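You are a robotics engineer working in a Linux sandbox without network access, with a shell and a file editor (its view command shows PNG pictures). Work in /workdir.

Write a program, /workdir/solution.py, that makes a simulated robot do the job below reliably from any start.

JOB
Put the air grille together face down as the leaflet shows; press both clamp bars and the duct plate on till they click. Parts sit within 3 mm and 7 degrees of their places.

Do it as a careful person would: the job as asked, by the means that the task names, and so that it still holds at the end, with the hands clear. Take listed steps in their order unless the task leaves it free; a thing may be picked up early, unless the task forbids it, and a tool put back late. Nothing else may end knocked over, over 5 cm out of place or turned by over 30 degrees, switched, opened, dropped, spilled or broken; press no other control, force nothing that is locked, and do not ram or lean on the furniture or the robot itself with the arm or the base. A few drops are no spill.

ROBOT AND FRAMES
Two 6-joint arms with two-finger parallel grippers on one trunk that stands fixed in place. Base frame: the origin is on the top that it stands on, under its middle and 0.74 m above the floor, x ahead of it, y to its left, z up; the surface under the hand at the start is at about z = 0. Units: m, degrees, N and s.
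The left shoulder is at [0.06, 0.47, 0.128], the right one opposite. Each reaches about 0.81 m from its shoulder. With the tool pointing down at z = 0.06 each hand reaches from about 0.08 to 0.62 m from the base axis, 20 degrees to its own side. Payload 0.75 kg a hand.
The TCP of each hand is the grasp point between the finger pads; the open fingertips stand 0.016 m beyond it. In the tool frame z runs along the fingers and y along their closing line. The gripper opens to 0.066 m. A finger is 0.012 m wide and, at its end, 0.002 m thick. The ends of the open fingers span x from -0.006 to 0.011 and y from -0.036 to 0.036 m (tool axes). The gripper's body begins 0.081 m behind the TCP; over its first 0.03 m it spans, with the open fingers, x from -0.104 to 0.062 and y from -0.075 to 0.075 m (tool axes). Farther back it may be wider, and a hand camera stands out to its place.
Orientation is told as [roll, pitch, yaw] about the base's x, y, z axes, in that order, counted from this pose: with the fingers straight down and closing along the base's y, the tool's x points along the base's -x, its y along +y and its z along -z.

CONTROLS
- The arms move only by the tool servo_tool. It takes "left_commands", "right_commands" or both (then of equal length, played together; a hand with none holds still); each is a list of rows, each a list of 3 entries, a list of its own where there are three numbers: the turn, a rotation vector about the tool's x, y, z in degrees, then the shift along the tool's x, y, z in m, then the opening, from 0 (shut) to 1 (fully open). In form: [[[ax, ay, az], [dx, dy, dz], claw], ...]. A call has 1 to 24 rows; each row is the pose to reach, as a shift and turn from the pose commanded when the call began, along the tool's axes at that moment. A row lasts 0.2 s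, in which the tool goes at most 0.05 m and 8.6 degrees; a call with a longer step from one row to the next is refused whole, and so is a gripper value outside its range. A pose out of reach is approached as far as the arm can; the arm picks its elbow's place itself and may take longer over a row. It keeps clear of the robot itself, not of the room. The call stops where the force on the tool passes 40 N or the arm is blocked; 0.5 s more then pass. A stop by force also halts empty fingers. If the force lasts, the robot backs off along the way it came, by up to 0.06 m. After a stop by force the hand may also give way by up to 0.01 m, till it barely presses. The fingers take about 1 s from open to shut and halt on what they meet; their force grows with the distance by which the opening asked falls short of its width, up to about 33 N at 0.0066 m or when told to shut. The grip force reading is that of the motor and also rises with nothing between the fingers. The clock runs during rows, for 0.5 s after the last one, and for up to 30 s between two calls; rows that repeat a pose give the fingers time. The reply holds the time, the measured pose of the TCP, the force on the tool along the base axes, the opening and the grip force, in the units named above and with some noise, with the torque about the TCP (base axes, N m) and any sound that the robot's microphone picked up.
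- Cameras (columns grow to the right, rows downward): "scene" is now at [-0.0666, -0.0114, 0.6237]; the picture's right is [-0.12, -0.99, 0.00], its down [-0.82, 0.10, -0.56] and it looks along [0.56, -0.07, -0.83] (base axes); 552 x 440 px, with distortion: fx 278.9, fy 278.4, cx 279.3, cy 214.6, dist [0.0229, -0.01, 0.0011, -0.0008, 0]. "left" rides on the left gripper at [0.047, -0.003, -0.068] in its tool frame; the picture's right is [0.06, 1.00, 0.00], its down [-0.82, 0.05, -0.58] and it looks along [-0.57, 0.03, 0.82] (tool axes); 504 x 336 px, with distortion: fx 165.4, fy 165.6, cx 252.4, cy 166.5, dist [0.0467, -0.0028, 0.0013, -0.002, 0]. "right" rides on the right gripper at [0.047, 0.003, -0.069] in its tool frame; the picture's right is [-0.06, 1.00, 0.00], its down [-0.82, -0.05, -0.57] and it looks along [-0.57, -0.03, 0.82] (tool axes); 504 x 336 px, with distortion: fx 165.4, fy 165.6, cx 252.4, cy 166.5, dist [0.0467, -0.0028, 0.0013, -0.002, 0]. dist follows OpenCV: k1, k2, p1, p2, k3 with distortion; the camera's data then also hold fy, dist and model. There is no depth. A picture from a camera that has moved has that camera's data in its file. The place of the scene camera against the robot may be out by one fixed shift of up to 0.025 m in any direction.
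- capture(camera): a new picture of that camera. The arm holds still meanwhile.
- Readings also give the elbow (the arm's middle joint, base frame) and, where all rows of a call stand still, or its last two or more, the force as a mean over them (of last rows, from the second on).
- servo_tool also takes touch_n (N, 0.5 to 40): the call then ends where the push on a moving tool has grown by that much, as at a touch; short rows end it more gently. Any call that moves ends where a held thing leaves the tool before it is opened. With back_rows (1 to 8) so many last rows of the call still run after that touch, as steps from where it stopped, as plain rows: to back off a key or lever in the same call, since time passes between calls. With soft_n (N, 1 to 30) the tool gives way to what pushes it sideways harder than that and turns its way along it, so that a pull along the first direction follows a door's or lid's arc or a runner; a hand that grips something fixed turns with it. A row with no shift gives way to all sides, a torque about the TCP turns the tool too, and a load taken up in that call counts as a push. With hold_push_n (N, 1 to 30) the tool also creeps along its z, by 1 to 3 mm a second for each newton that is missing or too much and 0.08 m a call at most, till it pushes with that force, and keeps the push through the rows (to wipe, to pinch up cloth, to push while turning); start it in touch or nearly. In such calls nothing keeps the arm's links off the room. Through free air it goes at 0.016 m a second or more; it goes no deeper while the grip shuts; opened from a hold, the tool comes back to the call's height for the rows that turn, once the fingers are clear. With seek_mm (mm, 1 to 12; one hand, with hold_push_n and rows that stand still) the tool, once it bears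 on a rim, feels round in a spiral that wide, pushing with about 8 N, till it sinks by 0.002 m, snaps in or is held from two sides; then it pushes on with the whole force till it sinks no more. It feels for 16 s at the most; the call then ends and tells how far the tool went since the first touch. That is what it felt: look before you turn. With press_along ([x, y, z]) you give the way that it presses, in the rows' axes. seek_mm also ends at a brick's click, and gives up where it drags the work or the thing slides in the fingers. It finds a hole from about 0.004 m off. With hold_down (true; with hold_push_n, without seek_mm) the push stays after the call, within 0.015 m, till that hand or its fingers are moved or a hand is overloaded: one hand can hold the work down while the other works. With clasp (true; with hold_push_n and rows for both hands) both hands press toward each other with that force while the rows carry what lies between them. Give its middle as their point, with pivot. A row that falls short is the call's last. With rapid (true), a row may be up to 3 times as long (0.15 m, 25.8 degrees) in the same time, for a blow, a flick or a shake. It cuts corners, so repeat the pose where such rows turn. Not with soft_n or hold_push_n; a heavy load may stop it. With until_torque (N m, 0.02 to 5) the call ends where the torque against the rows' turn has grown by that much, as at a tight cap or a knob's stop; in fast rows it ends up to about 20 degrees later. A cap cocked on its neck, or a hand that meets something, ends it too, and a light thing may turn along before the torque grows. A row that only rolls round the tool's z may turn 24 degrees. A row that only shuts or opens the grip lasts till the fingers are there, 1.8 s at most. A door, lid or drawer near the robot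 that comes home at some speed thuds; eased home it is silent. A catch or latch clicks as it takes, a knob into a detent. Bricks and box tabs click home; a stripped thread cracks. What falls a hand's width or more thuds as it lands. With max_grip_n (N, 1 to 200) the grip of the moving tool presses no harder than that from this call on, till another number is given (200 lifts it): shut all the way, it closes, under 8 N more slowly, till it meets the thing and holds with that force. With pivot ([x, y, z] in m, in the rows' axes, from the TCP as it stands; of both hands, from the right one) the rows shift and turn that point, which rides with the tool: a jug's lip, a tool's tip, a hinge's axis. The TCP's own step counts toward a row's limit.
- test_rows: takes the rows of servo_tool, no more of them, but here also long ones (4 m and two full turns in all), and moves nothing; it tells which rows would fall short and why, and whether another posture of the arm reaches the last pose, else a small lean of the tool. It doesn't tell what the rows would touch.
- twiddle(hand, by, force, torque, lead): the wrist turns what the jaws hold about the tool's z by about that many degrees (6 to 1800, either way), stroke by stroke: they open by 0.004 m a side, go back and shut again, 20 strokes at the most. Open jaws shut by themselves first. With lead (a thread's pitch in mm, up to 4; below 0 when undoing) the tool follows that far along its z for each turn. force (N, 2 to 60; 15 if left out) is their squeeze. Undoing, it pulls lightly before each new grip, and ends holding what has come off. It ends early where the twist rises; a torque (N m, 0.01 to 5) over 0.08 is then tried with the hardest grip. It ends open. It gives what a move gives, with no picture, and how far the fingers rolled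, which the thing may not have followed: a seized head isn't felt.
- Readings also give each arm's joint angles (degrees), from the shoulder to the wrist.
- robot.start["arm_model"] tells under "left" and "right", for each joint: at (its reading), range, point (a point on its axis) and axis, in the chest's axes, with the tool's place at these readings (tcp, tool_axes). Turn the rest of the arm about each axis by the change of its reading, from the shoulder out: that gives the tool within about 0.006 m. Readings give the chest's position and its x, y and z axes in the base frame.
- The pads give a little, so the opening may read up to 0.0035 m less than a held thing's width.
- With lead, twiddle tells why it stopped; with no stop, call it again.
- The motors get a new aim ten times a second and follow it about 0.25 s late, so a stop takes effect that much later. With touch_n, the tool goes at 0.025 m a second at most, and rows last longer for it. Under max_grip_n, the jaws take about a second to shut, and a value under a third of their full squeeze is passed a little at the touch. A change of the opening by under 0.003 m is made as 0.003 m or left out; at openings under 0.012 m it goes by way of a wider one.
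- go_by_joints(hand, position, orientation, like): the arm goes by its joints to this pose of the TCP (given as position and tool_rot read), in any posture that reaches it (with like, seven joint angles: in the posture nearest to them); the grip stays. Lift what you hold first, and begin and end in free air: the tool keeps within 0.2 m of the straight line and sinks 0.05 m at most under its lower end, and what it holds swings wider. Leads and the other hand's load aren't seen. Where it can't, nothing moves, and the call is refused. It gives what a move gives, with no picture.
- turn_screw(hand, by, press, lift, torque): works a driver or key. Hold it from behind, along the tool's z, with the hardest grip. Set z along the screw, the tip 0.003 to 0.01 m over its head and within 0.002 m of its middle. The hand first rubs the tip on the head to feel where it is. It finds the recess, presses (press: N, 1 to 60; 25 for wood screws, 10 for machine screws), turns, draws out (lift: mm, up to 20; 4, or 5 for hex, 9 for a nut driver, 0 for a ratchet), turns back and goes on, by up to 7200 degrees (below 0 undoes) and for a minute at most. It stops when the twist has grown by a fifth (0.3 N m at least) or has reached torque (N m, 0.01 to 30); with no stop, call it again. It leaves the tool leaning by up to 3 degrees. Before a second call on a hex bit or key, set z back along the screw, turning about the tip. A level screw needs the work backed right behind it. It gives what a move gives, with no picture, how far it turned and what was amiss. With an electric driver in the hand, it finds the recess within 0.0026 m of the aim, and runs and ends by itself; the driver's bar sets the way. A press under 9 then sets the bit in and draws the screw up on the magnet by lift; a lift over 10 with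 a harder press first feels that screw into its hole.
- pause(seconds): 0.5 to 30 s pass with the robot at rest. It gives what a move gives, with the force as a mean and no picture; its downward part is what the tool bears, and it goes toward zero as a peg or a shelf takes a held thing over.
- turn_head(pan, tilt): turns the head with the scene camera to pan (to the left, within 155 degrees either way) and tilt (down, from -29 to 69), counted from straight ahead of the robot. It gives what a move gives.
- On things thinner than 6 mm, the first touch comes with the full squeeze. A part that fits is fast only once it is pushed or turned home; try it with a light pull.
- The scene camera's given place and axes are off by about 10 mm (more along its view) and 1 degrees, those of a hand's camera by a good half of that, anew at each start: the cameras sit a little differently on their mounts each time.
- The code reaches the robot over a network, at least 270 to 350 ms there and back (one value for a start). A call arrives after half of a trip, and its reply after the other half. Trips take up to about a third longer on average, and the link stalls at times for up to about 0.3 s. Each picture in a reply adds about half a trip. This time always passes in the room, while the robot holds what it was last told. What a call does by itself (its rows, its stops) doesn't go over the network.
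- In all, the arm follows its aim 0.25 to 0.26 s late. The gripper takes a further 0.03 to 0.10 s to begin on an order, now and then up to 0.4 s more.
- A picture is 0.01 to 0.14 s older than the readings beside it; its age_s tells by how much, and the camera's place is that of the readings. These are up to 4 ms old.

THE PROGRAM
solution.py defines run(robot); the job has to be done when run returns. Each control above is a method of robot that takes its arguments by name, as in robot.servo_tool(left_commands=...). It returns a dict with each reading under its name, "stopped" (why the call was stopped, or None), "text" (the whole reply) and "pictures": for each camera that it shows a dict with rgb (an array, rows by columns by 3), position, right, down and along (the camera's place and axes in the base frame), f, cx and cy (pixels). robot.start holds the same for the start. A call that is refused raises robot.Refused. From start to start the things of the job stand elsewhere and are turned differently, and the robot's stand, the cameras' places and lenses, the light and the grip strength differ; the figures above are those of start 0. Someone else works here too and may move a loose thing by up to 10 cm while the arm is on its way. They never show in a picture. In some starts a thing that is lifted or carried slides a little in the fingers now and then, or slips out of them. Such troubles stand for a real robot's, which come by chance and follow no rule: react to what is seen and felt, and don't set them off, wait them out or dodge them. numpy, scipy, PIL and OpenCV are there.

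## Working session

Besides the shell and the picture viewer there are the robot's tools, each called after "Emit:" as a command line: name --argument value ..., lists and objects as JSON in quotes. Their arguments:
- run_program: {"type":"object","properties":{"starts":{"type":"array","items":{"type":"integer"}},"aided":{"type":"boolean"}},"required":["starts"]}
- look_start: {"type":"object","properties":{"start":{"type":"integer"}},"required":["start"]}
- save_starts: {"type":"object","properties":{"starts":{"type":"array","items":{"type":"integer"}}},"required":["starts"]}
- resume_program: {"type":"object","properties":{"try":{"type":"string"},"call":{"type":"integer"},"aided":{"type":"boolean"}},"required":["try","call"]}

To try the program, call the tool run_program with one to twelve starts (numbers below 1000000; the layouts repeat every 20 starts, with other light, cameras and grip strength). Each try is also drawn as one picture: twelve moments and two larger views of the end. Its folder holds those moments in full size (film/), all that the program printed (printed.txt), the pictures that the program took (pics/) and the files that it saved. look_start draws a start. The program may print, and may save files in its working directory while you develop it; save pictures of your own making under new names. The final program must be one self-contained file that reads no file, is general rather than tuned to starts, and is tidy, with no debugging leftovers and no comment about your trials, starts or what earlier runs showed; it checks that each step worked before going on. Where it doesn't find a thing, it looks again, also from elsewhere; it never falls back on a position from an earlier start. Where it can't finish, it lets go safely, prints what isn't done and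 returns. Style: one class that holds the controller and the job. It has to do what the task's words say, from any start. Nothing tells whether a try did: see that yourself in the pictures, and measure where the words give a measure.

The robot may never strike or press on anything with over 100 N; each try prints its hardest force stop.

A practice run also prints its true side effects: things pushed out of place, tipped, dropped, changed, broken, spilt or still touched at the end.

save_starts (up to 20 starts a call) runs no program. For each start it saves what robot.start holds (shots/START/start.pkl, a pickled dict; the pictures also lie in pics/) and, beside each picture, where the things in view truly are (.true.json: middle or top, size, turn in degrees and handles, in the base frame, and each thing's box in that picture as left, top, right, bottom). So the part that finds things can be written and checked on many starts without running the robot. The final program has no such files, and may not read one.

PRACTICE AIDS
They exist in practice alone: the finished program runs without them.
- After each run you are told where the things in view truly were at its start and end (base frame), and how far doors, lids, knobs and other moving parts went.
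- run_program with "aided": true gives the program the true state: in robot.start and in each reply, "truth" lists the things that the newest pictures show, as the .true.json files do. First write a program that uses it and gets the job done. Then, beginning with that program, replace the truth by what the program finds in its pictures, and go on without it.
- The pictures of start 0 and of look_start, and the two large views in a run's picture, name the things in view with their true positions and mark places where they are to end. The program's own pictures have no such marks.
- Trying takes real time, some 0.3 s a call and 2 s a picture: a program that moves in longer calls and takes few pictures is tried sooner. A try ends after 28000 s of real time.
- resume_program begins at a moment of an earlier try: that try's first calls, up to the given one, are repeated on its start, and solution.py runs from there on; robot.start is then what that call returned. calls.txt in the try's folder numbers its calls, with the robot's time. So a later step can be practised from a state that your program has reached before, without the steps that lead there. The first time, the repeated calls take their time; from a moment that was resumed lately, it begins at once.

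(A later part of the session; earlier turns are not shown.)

```bash
cd /workdir; ls; wc -l src/*; cat build.sh; cat ed.py; cat tp.sh
```

```text
bias.py
build.sh
c1.py
c2.py
c3.py
c4.py
c5.py
chk.py
ctx.py
dev.py
e1.pkl
e1.py
e2.pkl
e2.py
e3.py
e4.py
e5.py
ed.py
ev.py
ev2.py
explore_body.py
fl.py
frame_cal.pkl
frame_cal2.pkl
geo.py
h0.pkl
h0.py
h1.pkl
h1.py
h2.py
h3.py
h4.pkl
h4.py
h5.py
hd.py
inside.py
j1.py
j2.py
j3.py
j4.py
k0.pkl
k0.py
k1.py
k2.py
k2f.py
kin.py
lay.py
lg.py
lib0.py
m1.py
m2.py
m3.py
m4.py
m5.py
m6.py
m7.py
m8.py
mont.py
pics
pm.py
runs
seq.py
sh.py
shots
shp.py
slips.py
solution.py
solution_v7_prod.py
src
src_v1
src_v2
src_v3
src_v4
src_v5
src_v6
src_v7
src_v8
start0
t1.pkl
t1.py
t10.py
t11.py
t2.py
t3.py
t4.py
t5.py
t6.py
t7.py
t8.py
t9.py
t_new.py
tp.sh
tr.py
u1.py
u2.py
u3.py
u4.py
undefined.py
v
w1.py
w2.py
w3.py
x_collect.py
x_fine.py
x_press.py
z1.py
zoom.py
   53 src/a_geom.py
   93 src/b_shape.py
  106 src/c_parts.py
  315 src/d_vision.py
  131 src/e_arm.py
  776 src/f_job.py
  168 src/z_debug.py
 1642 total
#!/bin/bash
cd /workdir
if [ "$1" = dev ]; then cat src/[a-f]_*.py src/z_debug.py | sed "s/^#DROPS/$2/" > solution.py; else cat src/[a-f]_*.py > solution.py; fi
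python -c "import ast;ast.parse(open('solution.py').read())"; wc -l solution.py; python undefined.py solution.py
J='src/f_job.py';C='src/c_parts.py';V='src/d_vision.py';A='src/e_arm.py';Z='src/z_debug.py';G='src/a_geom.py';B='src/b_shape.py'
def sub(f,a,b,n=1):
    s=open(f).read();assert s.count(a)>=1,(f,a);assert n!=1 or s.count(a)==1,(f,a,s.count(a));open(f,'w').write(s.replace(a,b))
for d in runs/$1_start*; do echo == $d; awk '/HUNT/{h=$0; print} /^PLAN/{p=$0; w=(h!=""||ho)} /HANDOVER/{ho=1; w=1; hh=$0} w&&/grip (left|right) 0 ->/{print "      ", p, "=>", $5, (ho?hh:""); w=0; h=""; ho=0} /TROUBLE/{print} /CHECK/{print substr($0,1,14), $NF}' $d/dev.txt | sed 's/>> HUNT True//; s/tidy False//; s/PLAN//; s/TROUBLE/!/; s/  */ /g' | cut -c1-115; done
```

```bash
cd /workdir; cat src/e_arm.py
```

```text
# ---------------------------------------------------------------- the arms

SIDE = dict(left=1, right=-1)
DOWN = pose(turn=(0, 180, 0))
UPPER_ARM, FOREARM, HAND = np.array([60, 0, 300]), 300, 199.7
OPEN = 66.0
LONGEST = 590           # the greatest distance from shoulder to wrist that is used
JOINT_RANGES = np.array([(-170, -100, 5, -170, -100, -168), (170, 68, 171, 170, 123, 168)])
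HAND_BALLS = np.array([(-62, 0, -120), (10, -35, -120), (10, 35, -120), (45, 0, -95), (0, 0, -200), (0, 0, -45)])


def shoulder(hand):
    return np.array([60, 470 * SIDE[hand], 128])


def tool_pose(hand, joints):
    waist, lift, elbow, roll, wrist, spin = joints
    s = -SIDE[hand]
    return (flat(*shoulder(hand), s * waist) @ pose(turn=(0, lift, 0)) @ pose(UPPER_ARM, (0, elbow - 90, 0))
            @ pose((FOREARM, 0, 0), (s * roll, 0, 0)) @ pose(turn=(0, wrist, 0))
            @ pose((HAND, 0, 0), (s * spin, 0, 0)) @ pose(turn=(0, 90, 0)))


def stretch(hand, T):
    """Distance from the shoulder to the wrist with the tool at T."""
    return norm(T[:3, 3] - HAND * T[:3, 2] - shoulder(hand))


def joint_angles(hand, T):
    wrist = T[:3, 3] - HAND * T[:3, 2] - shoulder(hand)
    upper, kink = norm(UPPER_ARM), np.arctan2(UPPER_ARM[0], UPPER_ARM[2])
    bend = np.arccos(np.clip((wrist @ wrist - upper ** 2 - FOREARM ** 2) / (2 * upper * FOREARM), -1, 1))
    lift = (np.arctan2(norm(wrist[:2]), wrist[2]) - kink
            - np.arctan2(FOREARM * np.sin(bend), upper + FOREARM * np.cos(bend)))
    waist, lift, elbow = np.degrees([np.arctan2(wrist[1], wrist[0]), lift, bend + kink])
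    rest = inv(flat(yaw=waist) @ pose(turn=(0, lift + elbow - 90, 0))) @ T @ pose(turn=(0, -90, 0))
    roll, pitch, spin = Rotation.from_matrix(rest[:3, :3]).as_euler('XYX', degrees=True)
    s = -SIDE[hand]
    return np.array([s * waist, lift, elbow, s * roll, pitch, s * spin])


def hand_at(position, yaw, lean=0):
    """The tool pointing down with its camera looking along `yaw`, its fingers leaning that way."""
    return flat(*position, yaw) @ pose(turn=(0, -lean, 0)) @ DOWN


def tips_at(position, yaw, lean=0):
    """As `hand_at`, with the position being that of the fingertips."""
    return hand_at(position, yaw, lean) @ pose((-3, 0, -16))


def raised(T, height):
    return pose((0, 0, height)) @ T


def withdrawn(T, distance):
    """The tool moved upwards within the plane of its fingers, clear of what is between them."""
    way = np.array([0, 0, 1]) - T[2, 1] * T[:3, 1]
    return pose(distance * way / norm(way)) @ T


def heading(hand, position):
    """The direction in which the arm points to reach a position."""
    x, y = position[:2] - shoulder(hand)[:2]
    return np.degrees(np.arctan2(y, x))


def joint_play(hand, T):
    """How far each joint has to be aimed off against its sag, and how far its friction holds it back."""
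    out = norm((T[:3, 3] - HAND * T[:3, 2] - shoulder(hand))[:2]) - 200
    return (np.array([0, -0.35 - 0.0026 * out, -0.55, 0, 0, 0]),
            np.array([0.27, 0.3 + 0.0015 * out, 0.5, 0.12, 0.17, 0.33]))


def between(A, B, share):
    step = unpose(inv(A) @ B) * share
    return A @ pose(step[:3], step[3:])


def joint_offsets(sightings):
    """The offsets of both arms' joint readings with which the things seen lie level and stay where they are."""
    def misfit(offsets):
        terms, earlier = [offsets / np.tile((1.7, 1, 1, 4, 4, 4), 2)], {}
        offsets = dict(zip(SIDE, offsets.reshape(2, 6)))
        for hand, thing, joints, in_tool in sightings:
            T = tool_pose(hand, joints + offsets[hand]) @ in_tool
            terms.append([(T[2, 3] - thing.kind.floor) / 1.5, *np.degrees(T[:2, 2]) / 0.35])
            before, seen_by = earlier.get(id(thing), (T, hand))
            step = unpose(inv(before) @ T)
            step[5] = wrap(step[5], thing.kind.period)
            terms.append(step[[0, 1, 5]] / ((1, 1, 0.4) if hand == seen_by else (3, 3, 2)))
            earlier[id(thing)] = T, hand
        return np.concatenate(terms)

    rough = least_squares(misfit, np.zeros(12), loss='soft_l1').x
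    return dict(zip(SIDE, least_squares(misfit, rough, loss='cauchy', f_scale=2).x.reshape(2, 6)))


def hand_points(opening):
    """Points on the fingers and under the camera and the rail, in the tool frame."""
    fingers = [(3 + x * (5 + 0.25 * up), side * (opening / 2 + out * (2 + 0.42 * up)), 16 - up)
               for x, side, out, up in product((-1, 1), (-1, 1), (0, 0.35, 0.7, 1), (6, 14, 24, 36))]
    return np.array(fingers + [(x, y, -62) for x, y in product((50, 65), (-20, 0, 20))])


def crowding(T, other=None):
    """How far a hand at T comes too near to the trunk, to what stands behind the work, or to another hand."""
    balls = apply(T, HAND_BALLS)
    trunk = 110 - norm(balls[:, :2], axis=1).min()
    ahead = (balls[:, 0] + 45 - 0.35 * balls[:, 2]).max() - max(T[0, 3], 440)
    beside = 0 if other is None else 115 - norm(balls[:, None] - apply(other, HAND_BALLS), axis=2).min()
    return max(trunk, 0) + max(beside, 0) + 0.3 * max(ahead, 0)


def within_reach(hand, T):
    """The pose, moved towards the shoulder or away from it as far as need be."""
    outward = (T[:3, 3] - HAND * T[:3, 2] - shoulder(hand)) * (1, 1, 0)
    T = pose(outward * max(150 / norm(outward) - 1, 0)) @ T
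    while stretch(hand, T) > LONGEST:
        T = pose(-2 * outward / norm(outward)) @ T
    return T


def rows_needed(A, B, pace):
    change = unpose(inv(A) @ B)
    return max(norm(change[:3]) / pace, norm(change[3:]) / 6, 1e-3)


def shares(A, B, pace):
    return np.linspace(0, 1, int(np.ceil(rows_needed(A, B, pace))) + 1)
```

```bash
cd /workdir; sed -n 1,420p src/f_job.py
```

```text
# ---------------------------------------------------------------- the job

STEPS = ([(SLAT, flat(0, y, 4)) for y in range(-60, 61, 20)] + [(BAR, flat(x, 0, 24, 90)) for x in (-50, 50)]
         + [(CASSETTE, flat(z=34)), (PLATE, flat(z=36)), (SHUTTER, flat(z=59.5))])
OTHER = dict(left='right', right='left')
PARKING = dict(left=hand_at((250, 400, 210), -20), right=hand_at((250, -400, 210), 20))
MEETING = (290, 0, 140)                 # where one hand passes a part to the other
BETWEEN_SLATS = (-10, 0, 3.5)           # where a bar is held for pressing, so that no fingertip bears on a slat
TRUNK_ROOM = 140                        # how far from the trunk a hand stays while it looks around
FARTHEST = 730                          # how far from a shoulder a part of the job may seem to lie
SEARCH_PLACES = [flat(x, y) for x, y in [*product((230, 420), (120, -120, 300, -300)), (600, 330), (600, -330)]]
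# Stands from which a hand looks at a place: back, aside and up from it, then its turn and lean.
ABOVE, CLOSE_ABOVE = (40, 0, 200, 0, 8), (40, 0, 150, 0, 8)
LEFT_AND_RIGHT = (40, 50, 190, -20, 8), (40, -50, 150, 20, 8)
ALL_ROUND = (70, 75, 130, -40, 12), (20, 0, 190, 0, 8), (70, -75, 130, 40, 12)
# How far off an expected pose may be, along and about the thing's own axes.
SLID, LEVEL, TILTED = (3, 3, 0.05, 0.03, 0.03, 2), (10, 10, 3, 0.3, 0.3, 5), (10, 10, 6, 8, 8, 5)
PINCHED, SPOTTED, ROUGH = (10, 10, 6, 2, 8, 5), (30, 30, 10, 2, 2, 10), (30, 30, 10, 5, 5, 10)
FALLEN, FALLEN_BAR = (30, 30, 15, 20, 15, 10), (30, 30, 15, 2, 15, 10)


def expect(condition, trouble):
    """Breaks off the step in hand unless the condition holds."""
    if not condition:
        raise RuntimeError(trouble)


def new_thing(kind, T, strayed=False):
    """A thing at a pose; one that has `strayed` is only somewhere near it and may lie any way."""
    return Record(identity=object(), kind=kind, pose=T, strayed=strayed, tidy=not strayed, tries=0)


def grips(kind):
    """The ways to hold a thing (tool in the thing's frame), each with its lean."""
    ways = product(range(*kind.lean, 5), range(kind.first, 360, kind.every), (1, -1) if kind.pinch[1] else (1,))
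    return [(lean, flat(yaw=yaw) @ tips_at(np.multiply(kind.pinch, (1, side, 1)), 0, lean)) for lean, yaw, side in ways]


def facing_away(part):
    """The turn that makes a held part's x point away from the hand's camera."""
    return flat(yaw=180 * (part.in_hand[0, 0] > 0))


def bodies(things, without=None):
    return [(thing.kind.shape, thing.pose) for thing in things if thing not in (None, without)]


def side_of(T):
    return 'left' if T[1, 3] > 0 else 'right'


class GrilleJob:
    """The controller of both arms and the steps of the assembly."""

    def __init__(self, robot):
        self.robot = robot
        self.arms = {hand: Record(offsets=np.zeros(6), opening=OPEN, held=None, aim=None) for hand in SIDE}
        self.frame = None
        self.scene_shift = np.zeros(3)
        self.sightings = []
        self.loose = []
        self.placed = None
        self.fitted = []
        self.clicked = False
        self.strictness = 1
        self.note(robot.start)
        for hand, arm in self.arms.items():
            arm.mount = find_mount(make_view(robot.start['pictures'][hand]), hand, arm.width)

    # ------------------------------------------------------------ moving

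    def note(self, reply):
        self.reply = reply
        for sound in re.findall(r'snap|pop', reply['text'].partition('heard')[2]):
            self.clicked = sound == 'snap'
        for hand, arm in self.arms.items():
            turn = Rotation.from_euler('xyz', reply[hand + '_tool_rot'], degrees=True).as_rotvec(degrees=True)
            arm.read = pose(1000 * np.array(reply[hand + '_position']), turn) @ DOWN
            arm.width = 1000 * reply[hand + '_grip_width']
            if arm.held:
                arm.held.pose = self.tool(hand) @ arm.held.in_hand

    def tool(self, hand):
        """Where the tool really is: the joint readings corrected by their learnt offsets."""
        arm = self.arms[hand]
        return tool_pose(hand, joint_angles(hand, arm.read) + arm.offsets)

    def joints_for(self, hand, T):
        return joint_angles(hand, T) - self.arms[hand].offsets

    def reachable(self, hand, T, spare=0):
        if stretch(hand, T) > 604 - spare:
            return False
        joints = self.joints_for(hand, T)
        return (stretch(hand, tool_pose(hand, joints)) < LONGEST - spare
                and (JOINT_RANGES[0] + 3 < joints).all() and (joints < JOINT_RANGES[1] - 3).all())

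    def take_hold(self, hand):
        """Commands an arm in free air to stay where it is, which makes the commanded pose known."""
        arm = self.arms[hand]
        arm.aim = tool_pose(hand, joint_angles(hand, arm.read) + joint_play(hand, arm.read)[0])
        turn = Rotation.from_matrix((arm.aim @ DOWN)[:3, :3]).as_euler('xyz', degrees=True)
        self.note(self.robot.go_by_joints(hand=hand, position=list(arm.aim[:3, 3] / 1000), orientation=list(turn)))

    def send(self, hand, aims, **options):
        """Plays commanded poses as rows."""
        arm = self.arms[hand]
        for first in range(0, len(aims), 24):
            batch = aims[first:first + 24]
            steps = [unpose(inv(arm.aim) @ aim) for aim in batch]
            rows = [[list(step[3:]), list(step[:3] / 1000), arm.opening / OPEN] for step in steps]
            self.note(self.robot.servo_tool(**{hand + '_commands': rows}, **options))
            arm.aim = batch[-1]
            expect(not self.reply['stopped'], self.reply['stopped'])
            expect('out of reach' not in self.reply['text'], f'the {hand} arm fell short')
            if arm.held:
                expect(arm.width > arm.held.kind.thick - 1.4, f'the {arm.held.kind.name} has slipped out')

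    def follow(self, hand, path, settle=2):
        """Runs through joint positions, aiming past the sag and the friction of each joint."""
        path, aims = np.clip(path, *JOINT_RANGES), []
        for before, joints in zip(path, path[1:]):
            sag, band = joint_play(hand, tool_pose(hand, joints))
            aims.append(tool_pose(hand, joints + sag + band * np.clip((joints - before) / 0.03, -1, 1)))
        self.send(hand, aims + aims[-1:] * settle + [tool_pose(hand, path[-1] + sag)])

    def line(self, hand, start, goal, pace):
        return [self.joints_for(hand, between(start, goal, share)) for share in shares(start, goal, pace)]

    def glide(self, hand, goal, pace=15):
        """Goes straight to a pose."""
        self.follow(hand, self.line(hand, self.tool(hand), goal, pace))

    def rise(self, hand, height):
        self.glide(hand, within_reach(hand, withdrawn(self.tool(hand), height)))

    def travel(self, hand, goal, height=120):
        """Goes up to a safe height, swings over by the joints and comes down on a pose."""
        start = self.tool(hand)
        up, over = (within_reach(hand, raised(T, max(0, height - T[2, 3]))) for T in (start, goal))
        swing = np.linspace(self.joints_for(hand, up), self.joints_for(hand, over), 9)
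        poses = [tool_pose(hand, joints) for joints in swing]
        count = np.ceil(8 * max(rows_needed(A, B, 35) for A, B in zip(poses, poses[1:]))) + 1
        self.follow(hand, self.line(hand, start, up, 25)[:-1] + list(np.linspace(swing[0], swing[-1], int(count)))
                    + self.line(hand, over, goal, 25)[1:])

    def steady(self, hand, goal, tolerance=0.7):
        """Goes to a nearby pose and aims anew until the readings agree with it."""
        upright = level(goal @ DOWN)
        for _ in range(5):
            miss = unpose(inv(upright) @ self.tool(hand) @ inv(goal) @ upright)
            if (abs(miss) < tolerance * np.array([1, 1, 2, 1, 1, 0.6])).all():
                break
            self.glide(hand, goal)

    def grip(self, hand, opening):
        arm = self.arms[hand]
        arm.opening = opening
        self.send(hand, [arm.aim] * 3)

    def press(self, hand):
        """Pushes straight down, harder and harder until a click is heard, and eases off again."""
        still, down = [self.arms[hand].aim] * 12, list(-self.tool(hand)[2, :3])
        for force in (10, 14, 18, 22, 26, 30, 30):
            if not self.clicked:
                self.send(hand, still, hold_push_n=force, press_along=down)
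        self.send(hand, still, hold_push_n=2, press_along=down)

    def lift_off(self, hand, height=45):
        """Rises from a press or a stop, after which the commanded pose is not known."""
        arm = self.arms[hand]
        goal = within_reach(hand, withdrawn(self.tool(hand), height))
        for _ in range(3):
            arm.aim = tool_pose(hand, joint_angles(hand, arm.read))
            if goal[2, 3] - self.tool(hand)[2, 3] > 15:
                self.glide(hand, goal)
        self.take_hold(hand)

    def park(self, hand):
        if norm(self.tool(hand)[:3, 3] - PARKING[hand][:3, 3]) > 30:
            self.travel(hand, PARKING[hand], 160)

    # ------------------------------------------------------------ seeing

    def look(self, camera):
        view = make_view(self.robot.capture(camera=camera)['pictures'][camera])
        if camera in SIDE:
            arm = self.arms[camera]
            view.camera = self.tool(camera) @ arm.mount
            hide_fingers(view, self.tool(camera), arm.width + (1 if arm.held else 0))
        else:
            view.camera[:3, 3] += self.scene_shift
        return view

    def overview(self):
        """A picture of the whole work place, with both arms out of the way."""
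        for hand in SIDE:
            self.park(hand)
        return self.look('scene')

    def hover(self, hand, T, stand):
        """Looks down on a place."""
        back, aside, height, turn, lean = stand
        yaw = heading(hand, T[:3, 3])
        position = apply(flat(*T[:2, 3], 0, yaw), (-back, aside, height))
        position[:2] *= max(TRUNK_ROOM / norm(position[:2]), 1)
        self.park(OTHER[hand])
        self.arms[hand].opening = OPEN
        self.travel(hand, within_reach(hand, hand_at(position, yaw + turn, lean)))
        return self.look(hand)

    def look_all_round(self, T):
        hand = self.free_hand(T)
        return [self.hover(hand, T, stand) for stand in ALL_ROUND]

    def watch(self, hand):
        self.arms[hand].opening = OPEN
        self.travel(hand, self.lookout(hand), 150)
        self.sight_frame(self.look(hand), 15, 4)

    def sight(self, views, thing, reach, turn, slack=LEVEL, least=0.5, heights=(0,)):
        """Finds a thing near where it was last seen and notes its pose; False if it is not there."""
        others = bodies([self.frame] + [arm.held for arm in self.arms.values()], without=thing)
        fits = search(views, thing.kind, thing.pose, reach, turn, slack, others, 2 if reach < 30 else 10, heights)
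        for fit in fits:
            if fit.score > least * self.strictness:
                thing.pose = fit.pose
                return True
        return False

    def sight_frame(self, view, reach=9, turn=2, least=0.45):
        self.frame.pose = level(self.frame.pose)
        expect(self.sight([view], self.frame, reach, turn, least=least), 'the frame is not where it was')

    def known(self):
        return [self.frame] + [part for part in self.loose if not part.strayed]

    def spot(self, view, kind):
        """Where things of a kind seem to lie in the scene camera's picture, the likeliest first."""
        fits = search([view], kind, flat(350, 0, kind.floor), 400, 180, SPOTTED, tries=12 if kind.radius < 90 else 6)
        fits = [fit for fit in fits if norm(fit.pose[:2, 3]) > TRUNK_ROOM and fit.pose[0, 3] > 40
                and norm(fit.pose[:2, 3] - shoulder(side_of(fit.pose))[:2]) < FARTHEST]
        return [new_thing(kind, level(fit.pose, kind.floor)) for fit in fits if fit.score > 0.85 * fits[0].score]

    def calibrate(self, hand, thing):
        """Learns the offsets of the joint readings from looks at a thing that lies level; False if it is not seen."""
        for stand, reach in zip(LEFT_AND_RIGHT, (55, 35)):
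            thing.pose = level(thing.pose, thing.kind.floor)
            if not self.sight([self.hover(hand, thing.pose, stand)], thing, reach, 9, ROUGH):
                return False
            in_tool = inv(self.tool(hand)) @ thing.pose
            self.sightings.append((hand, thing, joint_angles(hand, self.arms[hand].read), in_tool))
            for side, offsets in joint_offsets(self.sightings).items():
                self.arms[side].offsets = offsets
            thing.pose = level(self.tool(hand) @ in_tool, thing.kind.floor)
        return True

    def calibrate_on(self, hand, kind, overview):
        """Finds a thing in an overview, or else in new ones with the head turned, and calibrates an arm on it."""
        pan, tilt = self.robot.start['head pan, tilt']
        for turn in (None, 12, -12, 0):
            if turn is not None:
                self.note(self.robot.turn_head(pan=pan + turn, tilt=tilt))
                overview = self.overview()
            for thing in self.spot(overview, kind)[:2]:
                thing.spotted = thing.pose
                if self.calibrate(hand, thing):
                    return thing

    def get_bearings(self):
        """Finds the frame and the parts, and learns the errors of both arms and of the scene camera."""
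        overview = self.overview()
        self.frame = self.calibrate_on('right', FRAME, overview)
        expect(self.frame, 'the frame is not to be found')
        shift = (self.frame.pose - self.frame.spotted)[:3, 3]
        self.scene_shift += shift
        overview.camera[:3, 3] += shift
        cassette = self.calibrate_on('right', CASSETTE, overview)
        if not self.calibrate('left', self.frame):
            self.frame = self.calibrate_on('left', FRAME, self.overview()) or self.frame
        rack = self.calibrate_on('left', RACK, overview)
        slats = [new_thing(SLAT, rack.pose @ flat(0, 28 * k)) for k in range(-3, 4) if rack]
        self.loose = sorted(slats, key=lambda slat: slat.pose[0, 3]) + [cassette] * bool(cassette)
        for kind, count in ((BAR, 2), (PLATE, 1), (SHUTTER, 1)):
            self.loose += self.spot(overview, kind)[:count]

    def find_frame(self):
        """Looks for the frame anew, in case it was moved. If it does not show, a fallen part may be covering it."""
        hand = self.free_hand(self.frame.pose)
        self.frame.pose = level(self.frame.pose, 0)
        for stand in (ABOVE, *ALL_ROUND):
            if self.sight([self.hover(hand, self.frame.pose, stand)], self.frame, 120, 45):
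                break
        self.park(hand)

    def hunt(self, part):
        """Looks from three sides for a part that has strayed; False if it is not near."""
        around = level(part.pose, 0)
        views = self.look_all_round(around)
        self.sight(views, self.frame, 9, 2)
        for view in views:
            explain(view, bodies(self.known()))
        seated = [self.frame.pose @ other.seat for other in self.fitted if other.kind.name == part.kind.name]
        forms = (SLAT, FLAT_SLAT) if part.kind.name == SLAT.name else (BAR if part.kind.slim else part.kind,)
        tilts = [(0, 0), (0, -12), (0, 12)] + [(-12, 0), (12, 0)] * (not part.kind.slim)
        slack, heights = FALLEN_BAR if BAR in forms else FALLEN, (1, *range(10, part.kind.mouth + 3, 12))
        found = [(fit, kind) for kind in forms for fit in
                 search(views, kind, around, 120, 180, slack, bodies([self.frame]), 8, heights, tilts)
                 if fit.score > (0.42 if kind.slim else 0.35) * self.strictness
                 and (kind.name != SLAT.name or np.median(tints(views, kind, fit.pose, PALENESS)) > 0.08)
                 and all(gap(kind, fit.pose, T) > 10 or fit.pose[2, 3] > T[2, 3] + 8 for T in seated)]
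        if not found:
            return False
        fit, kind = max(found, key=lambda pair: pair[0].score)
        part.kind, part.pose, part.strayed, part.tidy = kind, fit.pose, False, False
        return True

    def measure(self, hand, afresh=False):
        """How far the held part is from its seat. A part that hides the frame is watched by the other hand."""
        part = self.arms[hand].held
        if part.kind in (CASSETTE, PLATE):
            views = [self.look(OTHER[hand])]
            expect(self.sight(views, self.frame, 6, 2, SLID, 0.25), 'the frame is not where it was')
            expect(self.sight(views, part, 15, 6 if afresh else 2, (10, 10, 6, 3, 3, 5), least=0.45)
                   or self.sight(views, part, 25, 15, TILTED, 0.45, (0, -8)), f'the {part.kind.name} has slid')
        else:
            view = self.look(hand)
            # The lower the hand, the more of the frame is hidden behind its own wall.
            self.sight_frame(view, 12 if afresh else 5, least=np.interp(part.pose[2, 3], (20, 62), (0.25, 0.45)))
            self.sight_held(view, part, afresh)
        part.in_hand = inv(self.tool(hand)) @ part.pose
        return self.off_seat(part)

    def sight_held(self, view, part, afresh):
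        """Finds how a part really lies in the fingers of the hand that looks; `afresh` if it may have slid far."""
        if part.kind.slim:
            turn = facing_away(part)
            part.pose = follow_ends(view, part.kind, part.pose @ turn, afresh) @ turn
            return
        pads = flat(*part.kind.pinch, part.kind.first)
        slides = [(0, 0, 0)] + afresh * list(product((0, -5, 5), (0, -5), (0, -10, 10)))
        fits = [refine([view], part.kind.shape, part.pose @ pads @ pose((x, 0, z), (0, pitch, 0)) @ inv(pads),
                       (3 if afresh else 1, 1, 2, 2, 3, 3), bodies([self.frame]),
                       reaches=(8, 5, 3, 2) if afresh else (4, 3, 2)) for x, z, pitch in slides]
        fit = max(fits, key=lambda fit: fit.score - norm(unpose(inv(part.pose) @ fit.pose)) / 200)
        expect(fit.score > 0.35, f'the {part.kind.name} has slid')
        part.pose = fit.pose

    def off_seat(self, part):
        return unpose(inv(self.frame.pose @ part.seat) @ part.pose)

    # ------------------------------------------------------------ planning

    def free_hand(self, T):
        """The empty hand that is nearer to a place."""
        hand = side_of(T)
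        return OTHER[hand] if self.arms[hand].held else hand

    def strain(self, hand, T, other=None):
        """How awkward a pose is for an arm; infinite if it is out of reach."""
        if not self.reachable(hand, T):
            return np.inf
        return 0.4 * max(stretch(hand, T) - 560, 0) + 0.07 * abs(joint_angles(hand, T)[5]) + crowding(T, other)

    def plan(self, hand, thing, goals, other=None):
        """The best grip on a thing (tool in its frame) for taking it to one of the goals; None if there is none."""
        obstacles = bodies([body for body in self.known() if norm((body.pose - thing.pose)[:3, 3]) < 250], thing)
        options = []
        for lean, grip in grips(thing.kind):
            cost = lean + self.strain(hand, raised(thing.pose @ grip, 25))
            if cost < np.inf:
                cost += min(self.strain(hand, goal @ grip, other) for goal in goals)
                cost += 10 * buried(obstacles, apply(thing.pose @ grip, hand_points(thing.kind.wide)))
                options.append((cost, grip))
        cost, grip = min(options, key=lambda option: option[0], default=(np.inf, None))
        return grip if cost < np.inf else None

    def mouths(self, frame, kind, seat):
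        """The poses of a part just over its seat, each way round that it may lie there."""
        over = raised(frame @ seat, kind.mouth + 10 - seat[2, 3])
        return [over @ flat(yaw=yaw) for yaw in range(0, 360, kind.period)]

    def watcher(self, hand, kind):
        return self.lookout(OTHER[hand]) if kind in (CASSETTE, PLATE) else None

    def plan_pick(self, part, seat):
        """The hand that is to take a part, and its grip; if need be, one that cannot reach the seat as yet."""
        near = side_of(part.pose)
        seats = self.mouths(self.frame.pose, part.kind, seat)
        choices = [(near, seats), (OTHER[near], seats), (near, [part.pose])]
        if part.kind is FLAT_SLAT:
            choices = [('right', [part.pose]), ('left', [part.pose])]
        for kind, (hand, goals) in product(SHUTTERS if part.kind in SHUTTERS else [part.kind], choices):
            part.kind = kind
            grip = self.plan(hand, part, goals, self.watcher(hand, kind))
            if grip is not None:
                return hand, grip
        return None, None

    def lookout(self, hand):
        """The pose from which a hand's camera sees the frame over a corner."""
        centre = self.frame.pose[:3, 3]
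        yaw = heading(hand, centre)
        yaw += np.clip(wrap(yaw_of(self.frame.pose) + 45 - yaw, 90), -25, 25)
        return hand_at(apply(flat(*centre[:2], 0, yaw), (-165, 0, 175)), yaw, 40)

    def seats_in_reach(self, frame, spare):
        """Whether all seats still to fill could be reached, with some length of arm to `spare`."""
        return all(any(self.reachable('right' if kind in (CASSETTE, PLATE) else 'left', mouth @ grip, spare)
                       for mouth in self.mouths(frame, kind, seat)[:1] for _, grip in grips(kind)[::-1])
                   for kind, seat in STEPS[len(self.fitted):])

    # ------------------------------------------------------------ handling

    def grasp(self, hand, thing, grip, slack, margin=6):
        """Comes down on a thing, looking once more from close by, and shuts the fingers on it."""
        arm, kind = self.arms[hand], thing.kind
        clear = flat(z=kind.top - kind.pinch[2] + margin)
```

```bash
cd /workdir; sed -n 420,776p src/f_job.py
```

```text
        clear = flat(z=kind.top - kind.pinch[2] + margin)
        # Of a slat that leans on something, the fingers reach both edges only if they lean less than it does.
        aim = pose(turn=(-np.degrees(thing.pose[2, 1]) / 2, 0, 0)) @ grip if kind is FLAT_SLAT else grip
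        # Fingers that took in a neighbour too, or landed on one, may get past it with less of an opening.
        wide = kind.thick + 6 if kind.slim and thing.tries % 2 else kind.wide
        arm.opening = wide if kind.slim else max(wide, 40)
        self.travel(hand, thing.pose @ clear @ aim, min(self.tool(hand)[2, 3] - 10, 120))
        expect(self.sight([self.look(hand)], thing, 6, 2, slack, 0.45), f'the {kind.name} is not where it was')
        arm.opening = wide
        self.steady(hand, thing.pose @ clear @ aim, 1.5)
        thing.tries += 1
        if kind is FLAT_SLAT:
            # The fingertips have to stay on the ground while they shut, so each miss calls for a deeper aim.
            self.glide(hand, raised(thing.pose @ aim, -2 * min(thing.tries, 3)), 4)
        else:
            self.steady(hand, thing.pose @ aim, 1)
        seen = inv(self.tool(hand)) @ thing.pose
        self.grip(hand, 0)
        if kind in (BAR, FLAT_SLAT) and abs(arm.width - kind.rolled.thick) < abs(arm.width - kind.thick):
            thing.kind = kind.rolled
        if abs(arm.width - thing.kind.thick) > 1.4:
            thing.kind = kind
            self.grip(hand, wide)
            raise RuntimeError(f'the fingers missed the {kind.name}')
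        # Shutting centres the thing between the pads and, unless they meet only its edges, turns it parallel to them.
        tips, kept = pose((3, 0, 16)), (thing.kind is FLAT_SLAT, 1, 0)
        miss = unpose(inv(tips) @ seen @ grip @ tips)
        thing.in_hand = tips @ pose(miss[:3] * (1, 0, 1), miss[3:] * kept) @ inv(grip @ tips)
        thing.home = thing.pose
        arm.held = thing

    def release(self, hand):
        arm = self.arms[hand]
        kind, arm.held = arm.held.kind, None
        self.grip(hand, kind.loose)

    def shift_frame(self, in_reach):
        """Slides the frame as little as is needed to make `in_reach(frame pose, spare length)` hold."""
        start = level(self.frame.pose)
        if in_reach(start, 0 if self.fitted else 6):
            return
        corners = list(product((-105, 105), (-105, 105), (0,)))

        def bother(T):
            """The boards lie close by on both sides, so going sideways counts for more."""
            before, after = apply(start, corners)[:, 1], apply(T, corners)[:, 1]
            return gap(FRAME, start, T) + 3 * max(after.max() - before.max(), before.min() - after.min(), 0)

        goals = sorted((flat(x, y) @ start @ flat(yaw=yaw) for x, y, yaw in
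                        product(range(-100, 1, 10), range(-90, 91, 10), range(-25, 26, 5))), key=bother)
        goal = next((T for T in goals if in_reach(T, 12)), None)
        expect(goal is not None, 'the frame is out of reach')
        hand = self.free_hand(start)
        self.sight_frame(self.hover(hand, start, CLOSE_ABOVE))
        grip = self.plan(hand, self.frame, [raised(goal, 25)])
        expect(grip is not None, 'the frame is out of reach')
        self.grasp(hand, self.frame, grip, LEVEL)
        try:
            self.glide(hand, level(goal, self.frame.pose[2, 3]) @ inv(self.frame.in_hand), 5)
        finally:
            self.release(hand)
        self.rise(hand, 45)
        self.sight_frame(self.hover(hand, goal, CLOSE_ABOVE), 15, 5)

    def approach(self, part, seat):
        """Brings a hand over a part and tells whether it is there."""
        hand, grip = self.plan_pick(part, seat)
        if not hand:
            return False
        racked = part.kind is SLAT and part.tidy
        self.park(OTHER[hand])
        self.arms[hand].opening = SLAT.wide if racked else OPEN
        self.travel(hand, within_reach(hand, part.pose @ grip @ pose((0, 0, -60))))
        return self.sight([self.look(hand)], part, 12 if racked else 20, 90 if part.kind in SHUTTERS else 8,
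                          LEVEL if part.kind.slim else TILTED, 0.7 if part.kind.slim and part.tidy else 0.5,
                          (0, -8) if part.tidy else (0,))

    def leads(self, kind):
        """The known loose parts of a kind and, when they are used up, the places where one might be."""
        yield from sorted((part for part in self.loose if part.kind.name == kind.name), key=lambda p: p.tries // 3)
        overview = self.overview()
        explain(overview, bodies(self.known()))
        likely = [thing.pose for form in ((FLAT_SLAT, SLAT) if kind is SLAT else (kind,))
                  for thing in self.spot(overview, form)[:2]]
        for T in likely + [self.frame.pose] + SEARCH_PLACES:
            self.loose.append(new_thing(kind, T, strayed=True))
            yield self.loose[-1]

    def find(self, kind, seat):
        """A loose part of this kind, with a hand over it."""
        for part in self.leads(kind):
            for _ in range(3):
                if part.strayed and not self.hunt(part):
                    break
                if self.approach(part, seat):
                    return part
                part.strayed = True
            self.loose.remove(part)
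        raise RuntimeError(f'no {kind.name} is to be found')

    def pick(self, kind, seat):
        """Finds a part and lifts it."""
        self.shift_frame(self.seats_in_reach)
        part = self.find(kind, seat)
        if part.kind.slim and part.tidy:
            part.pose = level(part.pose)
        # Should the grip fail, the part is looked for anew.
        part.strayed = True
        hand, grip = self.plan_pick(part, seat)
        expect(hand, f'the {kind.name} is out of reach')
        self.park(OTHER[hand])
        self.grasp(hand, part, grip, LEVEL if part.kind.slim else TILTED, 6 if part.tidy else 14)
        self.loose.remove(part)
        self.rise(hand, 30)
        return hand

    def hand_over(self, giver):
        """Passes a slat or bar to the other hand, which takes it a quarter turn further round."""
        taker, part = OTHER[giver], self.arms[giver].held
        kind, side = part.kind.rolled, SIDE[giver]
        middle = part.in_hand @ facing_away(part) @ flat(z=part.kind.top / 2)
        self.park(taker)
        self.travel(giver, pose(MEETING, (-45 * side, 0, 0)) @ inv(middle), MEETING[2])
        quarter_turn = pose(turn=(90 * side, 0, 0)) @ flat(0, 0, -kind.top / 2, 180)
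        turned = new_thing(kind, self.tool(giver) @ middle @ quarter_turn)
        turned.tidy = False
        grip = tips_at(kind.pinch, 0, 20)
        self.arms[taker].opening = OPEN
        self.travel(taker, turned.pose @ flat(z=70) @ grip, 0)
        views = []
        for aside in (-50 * np.sign(turned.pose[2, 1]), 0):
            self.glide(taker, turned.pose @ flat(0, aside, 45) @ grip)
            views.append(self.look(taker))
        slack, tilts = (TILTED, ((0, 0), (-12, 0), (12, 0))) if kind is SLAT else (PINCHED, ((0, 0),))
        fits = search(views, kind, turned.pose, 15, 9, slack, heights=(0, -7, 7), tilts=tilts)
        expect(fits and fits[0].score > 0.45, f'the {kind.name} is not seen in the other hand')
        turned.pose = fits[0].pose
        self.arms[giver].held = None
        try:
            self.grasp(taker, turned, grip, LEVEL)
        finally:
            self.arms[giver].held = part
        turned.home = part.home
        self.release(giver)
        self.rise(giver, 60)
        self.park(giver)
        return taker

    def above(self, part, height):
        """The tool's pose for holding a part over its seat with its underside at a height."""
        return self.frame.pose @ raised(part.seat, height - part.seat[2, 3]) @ inv(part.in_hand)

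    def bring_over(self, hand, seat):
        """Carries the held part to its seat, the way round that suits the arm best."""
        part = self.arms[hand].held
        kind, grip = part.kind, inv(part.in_hand)
        self.shift_frame(lambda frame, spare: any(self.reachable(hand, mouth @ grip, spare - 6)
                                                  for mouth in self.mouths(frame, kind, seat)))
        strains = [self.strain(hand, within_reach(hand, mouth @ grip), self.watcher(hand, kind))
                   + stretch(hand, mouth @ grip) - stretch(hand, within_reach(hand, mouth @ grip))
                   for mouth in self.mouths(self.frame.pose, kind, seat)]
        part.seat = seat @ flat(yaw=kind.period * np.argmin(strains))
        if kind in (CASSETTE, PLATE):
            self.watch(OTHER[hand])
        else:
            self.park(OTHER[hand])
        # Held a little ahead, a long part leaves the near rim in view and shows its own near end well.
        first = self.above(part, kind.mouth + 18) @ pose((0 if kind in (CASSETTE, PLATE) else -12, 0, 0))
        self.travel(hand, within_reach(hand, first), max(first[2, 3] + 35, min(self.tool(hand)[2, 3], 170)))
        self.measure(hand, afresh=True)

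    def line_up(self, hand, part):
        for _ in range(4):
            self.steady(hand, self.above(part, part.kind.mouth + (4 if part.tidy else 7)))
            miss = self.measure(hand)
            if abs(miss[:2]).max() < 0.9 and abs(miss[5]) < (2 if part.kind in SHUTTERS else 0.6):
                return
        expect(abs(miss[:2]).max() < 3, f'the {part.kind.name} cannot be brought over its seat')

    def dip(self, hand, part):
        """Lowers a slat or bar until it is seen below the rim. Gives the way it tips if an end catches, else 0."""
        before = part.in_hand
        for depth in (7, 12, 17):
            self.glide(hand, self.above(part, part.kind.mouth - depth), 4)
            height = self.measure(hand)[2] + part.seat[2, 3]
            tipped = unpose(inv(before) @ part.in_hand)[4]
            if abs(tipped) > 1.6:
                return np.sign(tipped)
            if height < part.kind.mouth - 6:
                break
        return 0

    def enter(self, hand, part):
        """Works a slat or bar past the rim, moving it away from an end that catches there."""
        # The far end tips the part more readily, so it is the better side to err on.
        part.in_hand = part.in_hand @ flat(0.5 * np.sign(part.in_hand[0, 0]))
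        for _ in range(4):
            self.line_up(hand, part)
            way = self.dip(hand, part)
            if not way:
                return
            self.rise(hand, 14)
            part.in_hand = part.in_hand @ flat(-2 * way)
        raise RuntimeError(f'the {part.kind.name} catches on the rim')

    def lower_in(self, hand, seat):
        """Lines the held part up over its seat and lowers it in."""
        part = self.arms[hand].held
        kind = part.kind
        self.bring_over(hand, seat)
        if kind.slim:
            self.enter(hand, part)
        else:
            self.line_up(hand, part)
            self.glide(hand, self.above(part, kind.mouth - 3), 4)
        if kind is SLAT:
            self.steady(hand, self.above(part, 19))
        self.clicked = False
        self.glide(hand, self.above(part, seat[2, 3] + (kind in (BAR, PLATE))), 5)
        miss = self.measure(hand)
        # A slat that has sunk in the fingers seems higher than it is; it only has to be down between the teeth.
        leeway = 10 if kind is SLAT else 4.5 if part.tidy else 7
        expect(self.clicked or miss[2] < leeway and abs(miss[3:5]).max() < 5, f'the {kind.name} did not go in')

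    def leave(self, hand):
        """Lets go of the part in its seat."""
        self.placed = self.arms[hand].held
        self.release(hand)

    def press_home(self, hand):
        """Presses the held part and lets go of it if it clicks. A bar is first gripped near its middle."""
        part = self.arms[hand].held
        if part.kind is BAR and not self.clicked:
            self.grip(hand, BAR.loose)
            seated = self.frame.pose @ raised(part.seat, 1)
            tools = [seated @ facing_away(part) @ tips_at(BETWEEN_SLATS, 0, lean) for lean in range(10, 36, 5)]
            self.steady(hand, min(tools, key=lambda T: max(stretch(hand, T), LONGEST - 15)), 0.8)
            part.in_hand = inv(self.tool(hand)) @ seated
            self.grip(hand, 0)
        try:
            self.press(hand)
        finally:
            if self.clicked:
                self.leave(hand)
        self.lift_off(hand)
        return self.clicked

    def place(self, kind, seat):
        """Takes a part, turns it the right way up, and leaves it in its seat. Gives the hand that did so."""
        hand = next((hand for hand, arm in self.arms.items() if arm.held), None) or self.pick(kind, seat)
        if kind.slim and self.arms[hand].held.kind is not kind:
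            hand = self.hand_over(hand)
        if kind not in (BAR, PLATE):
            self.lower_in(hand, seat)
            self.leave(hand)
            self.rise(hand, 45)
            return hand
        for presses in range(4):
            # A bar that goes into its seat and will not click is upside down.
            if kind is BAR and presses == 2:
                hand = self.hand_over(self.hand_over(hand))
            self.lower_in(hand, seat)
            if self.press_home(hand):
                return hand
            expect(not self.placed, f'the {kind.name} came loose again')
        raise RuntimeError(f'the {kind.name} did not click')

    def confirm(self, views):
        """Whether the part just placed is seen in its seat; if so, it counts as part of the frame from now on."""
        part, work = self.placed, assembled(self.fitted + [self.placed])
        fits = search(views, work, level(self.frame.pose), 9, 2, LEVEL)
        if not fits or fits[0].score < 0.45 * self.strictness:
            return False
        self.frame.pose = fits[0].pose
        part.pose = self.frame.pose @ part.seat
        slack = (0.7, 0.7, 1, 1, 0.7, 0.5) if part.kind.slim else (3, 3, 3, 3, 3, 5)
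        if not self.sight(views, part, 1, 0, slack) or (abs(self.off_seat(part)) > (3, 3, 4, 5, 5, 6)).any():
            return False
        self.fitted.append(part)
        self.frame.kind, self.placed = work, None
        return True

    def fit(self, kind, seat):
        """Puts a part into its seat and checks it, from all round if the first look leaves doubt."""
        if not self.placed:
            hand = self.place(kind, seat)
            self.arms[hand].opening = OPEN
            self.glide(hand, within_reach(hand, self.tool(hand) @ pose((-10, 0, 0))))
            if self.confirm([self.look(hand)]):
                return
            self.find_frame()
        if kind in (BAR, PLATE) and not self.clicked or not self.confirm(self.look_all_round(self.frame.pose)):
            self.loose.insert(0, new_thing(kind, self.frame.pose @ seat, strayed=True))
            self.placed = None
            raise RuntimeError(f'the {kind.name} is not in its seat')

    def put_back(self, hand):
        """Sets the held part down where it was taken from."""
        part = self.arms[hand].held
        goal = part.home @ inv(part.in_hand)
        self.park(OTHER[hand])
        self.travel(hand, within_reach(hand, raised(goal, 25)), goal[2, 3] + part.kind.mouth + 45)
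        self.steady(hand, within_reach(hand, raised(goal, 12)))
        self.glide(hand, within_reach(hand, goal), 5)
        self.loose.insert(0, new_thing(part.kind, part.pose, strayed=True))
        self.release(hand)
        self.rise(hand, 45)

    def free_hands(self, let_go):
        """Gets both hands into the open and notes where a part fell; puts a held part back if told to `let_go`."""
        for hand, arm in self.arms.items():
            slipped = f'({hand} hand): the held thing left' in self.reply['text']
            if arm.held and (slipped or arm.width < arm.held.kind.thick - 1.2):
                self.loose.insert(0, new_thing(arm.held.kind, arm.held.pose, strayed=True))
                arm.held = None
        for hand, arm in sorted(self.arms.items(), key=lambda item: item[1].held is not None):
            if self.tool(hand)[2, 3] < 200:
                self.lift_off(hand, 50)
            else:
                self.take_hold(hand)
            if arm.held and let_go:
                self.put_back(hand)

    def persist(self, step, attempts):
        """Carries out a step, getting clear and starting it anew after each mishap; False if it never works."""
        for attempt in range(attempts):
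            # In poor light even a true fit scores low, so a little less is asked each time.
            self.strictness = 1 - 0.025 * attempt
            try:
                if attempt:
                    self.free_hands(let_go=attempt % 2 == 0)
                    if self.frame:
                        self.find_frame()
                step()
                return True
            except (RuntimeError, ValueError, self.robot.Refused) as trouble:
                print(trouble)
        return False

    def stand_clear(self):
        self.free_hands(let_go=True)
        for hand in SIDE:
            self.park(hand)

    def run(self):
        self.persist(self.stand_clear, 2)
        if self.persist(self.get_bearings, 3):
            for kind, seat in STEPS:
                if not self.persist(partial(self.fit, kind, seat), 10):
                    break
        self.persist(self.stand_clear, 3)
        missing = [kind.name for kind, _ in STEPS[len(self.fitted):]]
        print('Not fitted: ' + ', '.join(missing) if missing else 'The grille is assembled.')


def run(robot):
    GrilleJob(robot).run()
```

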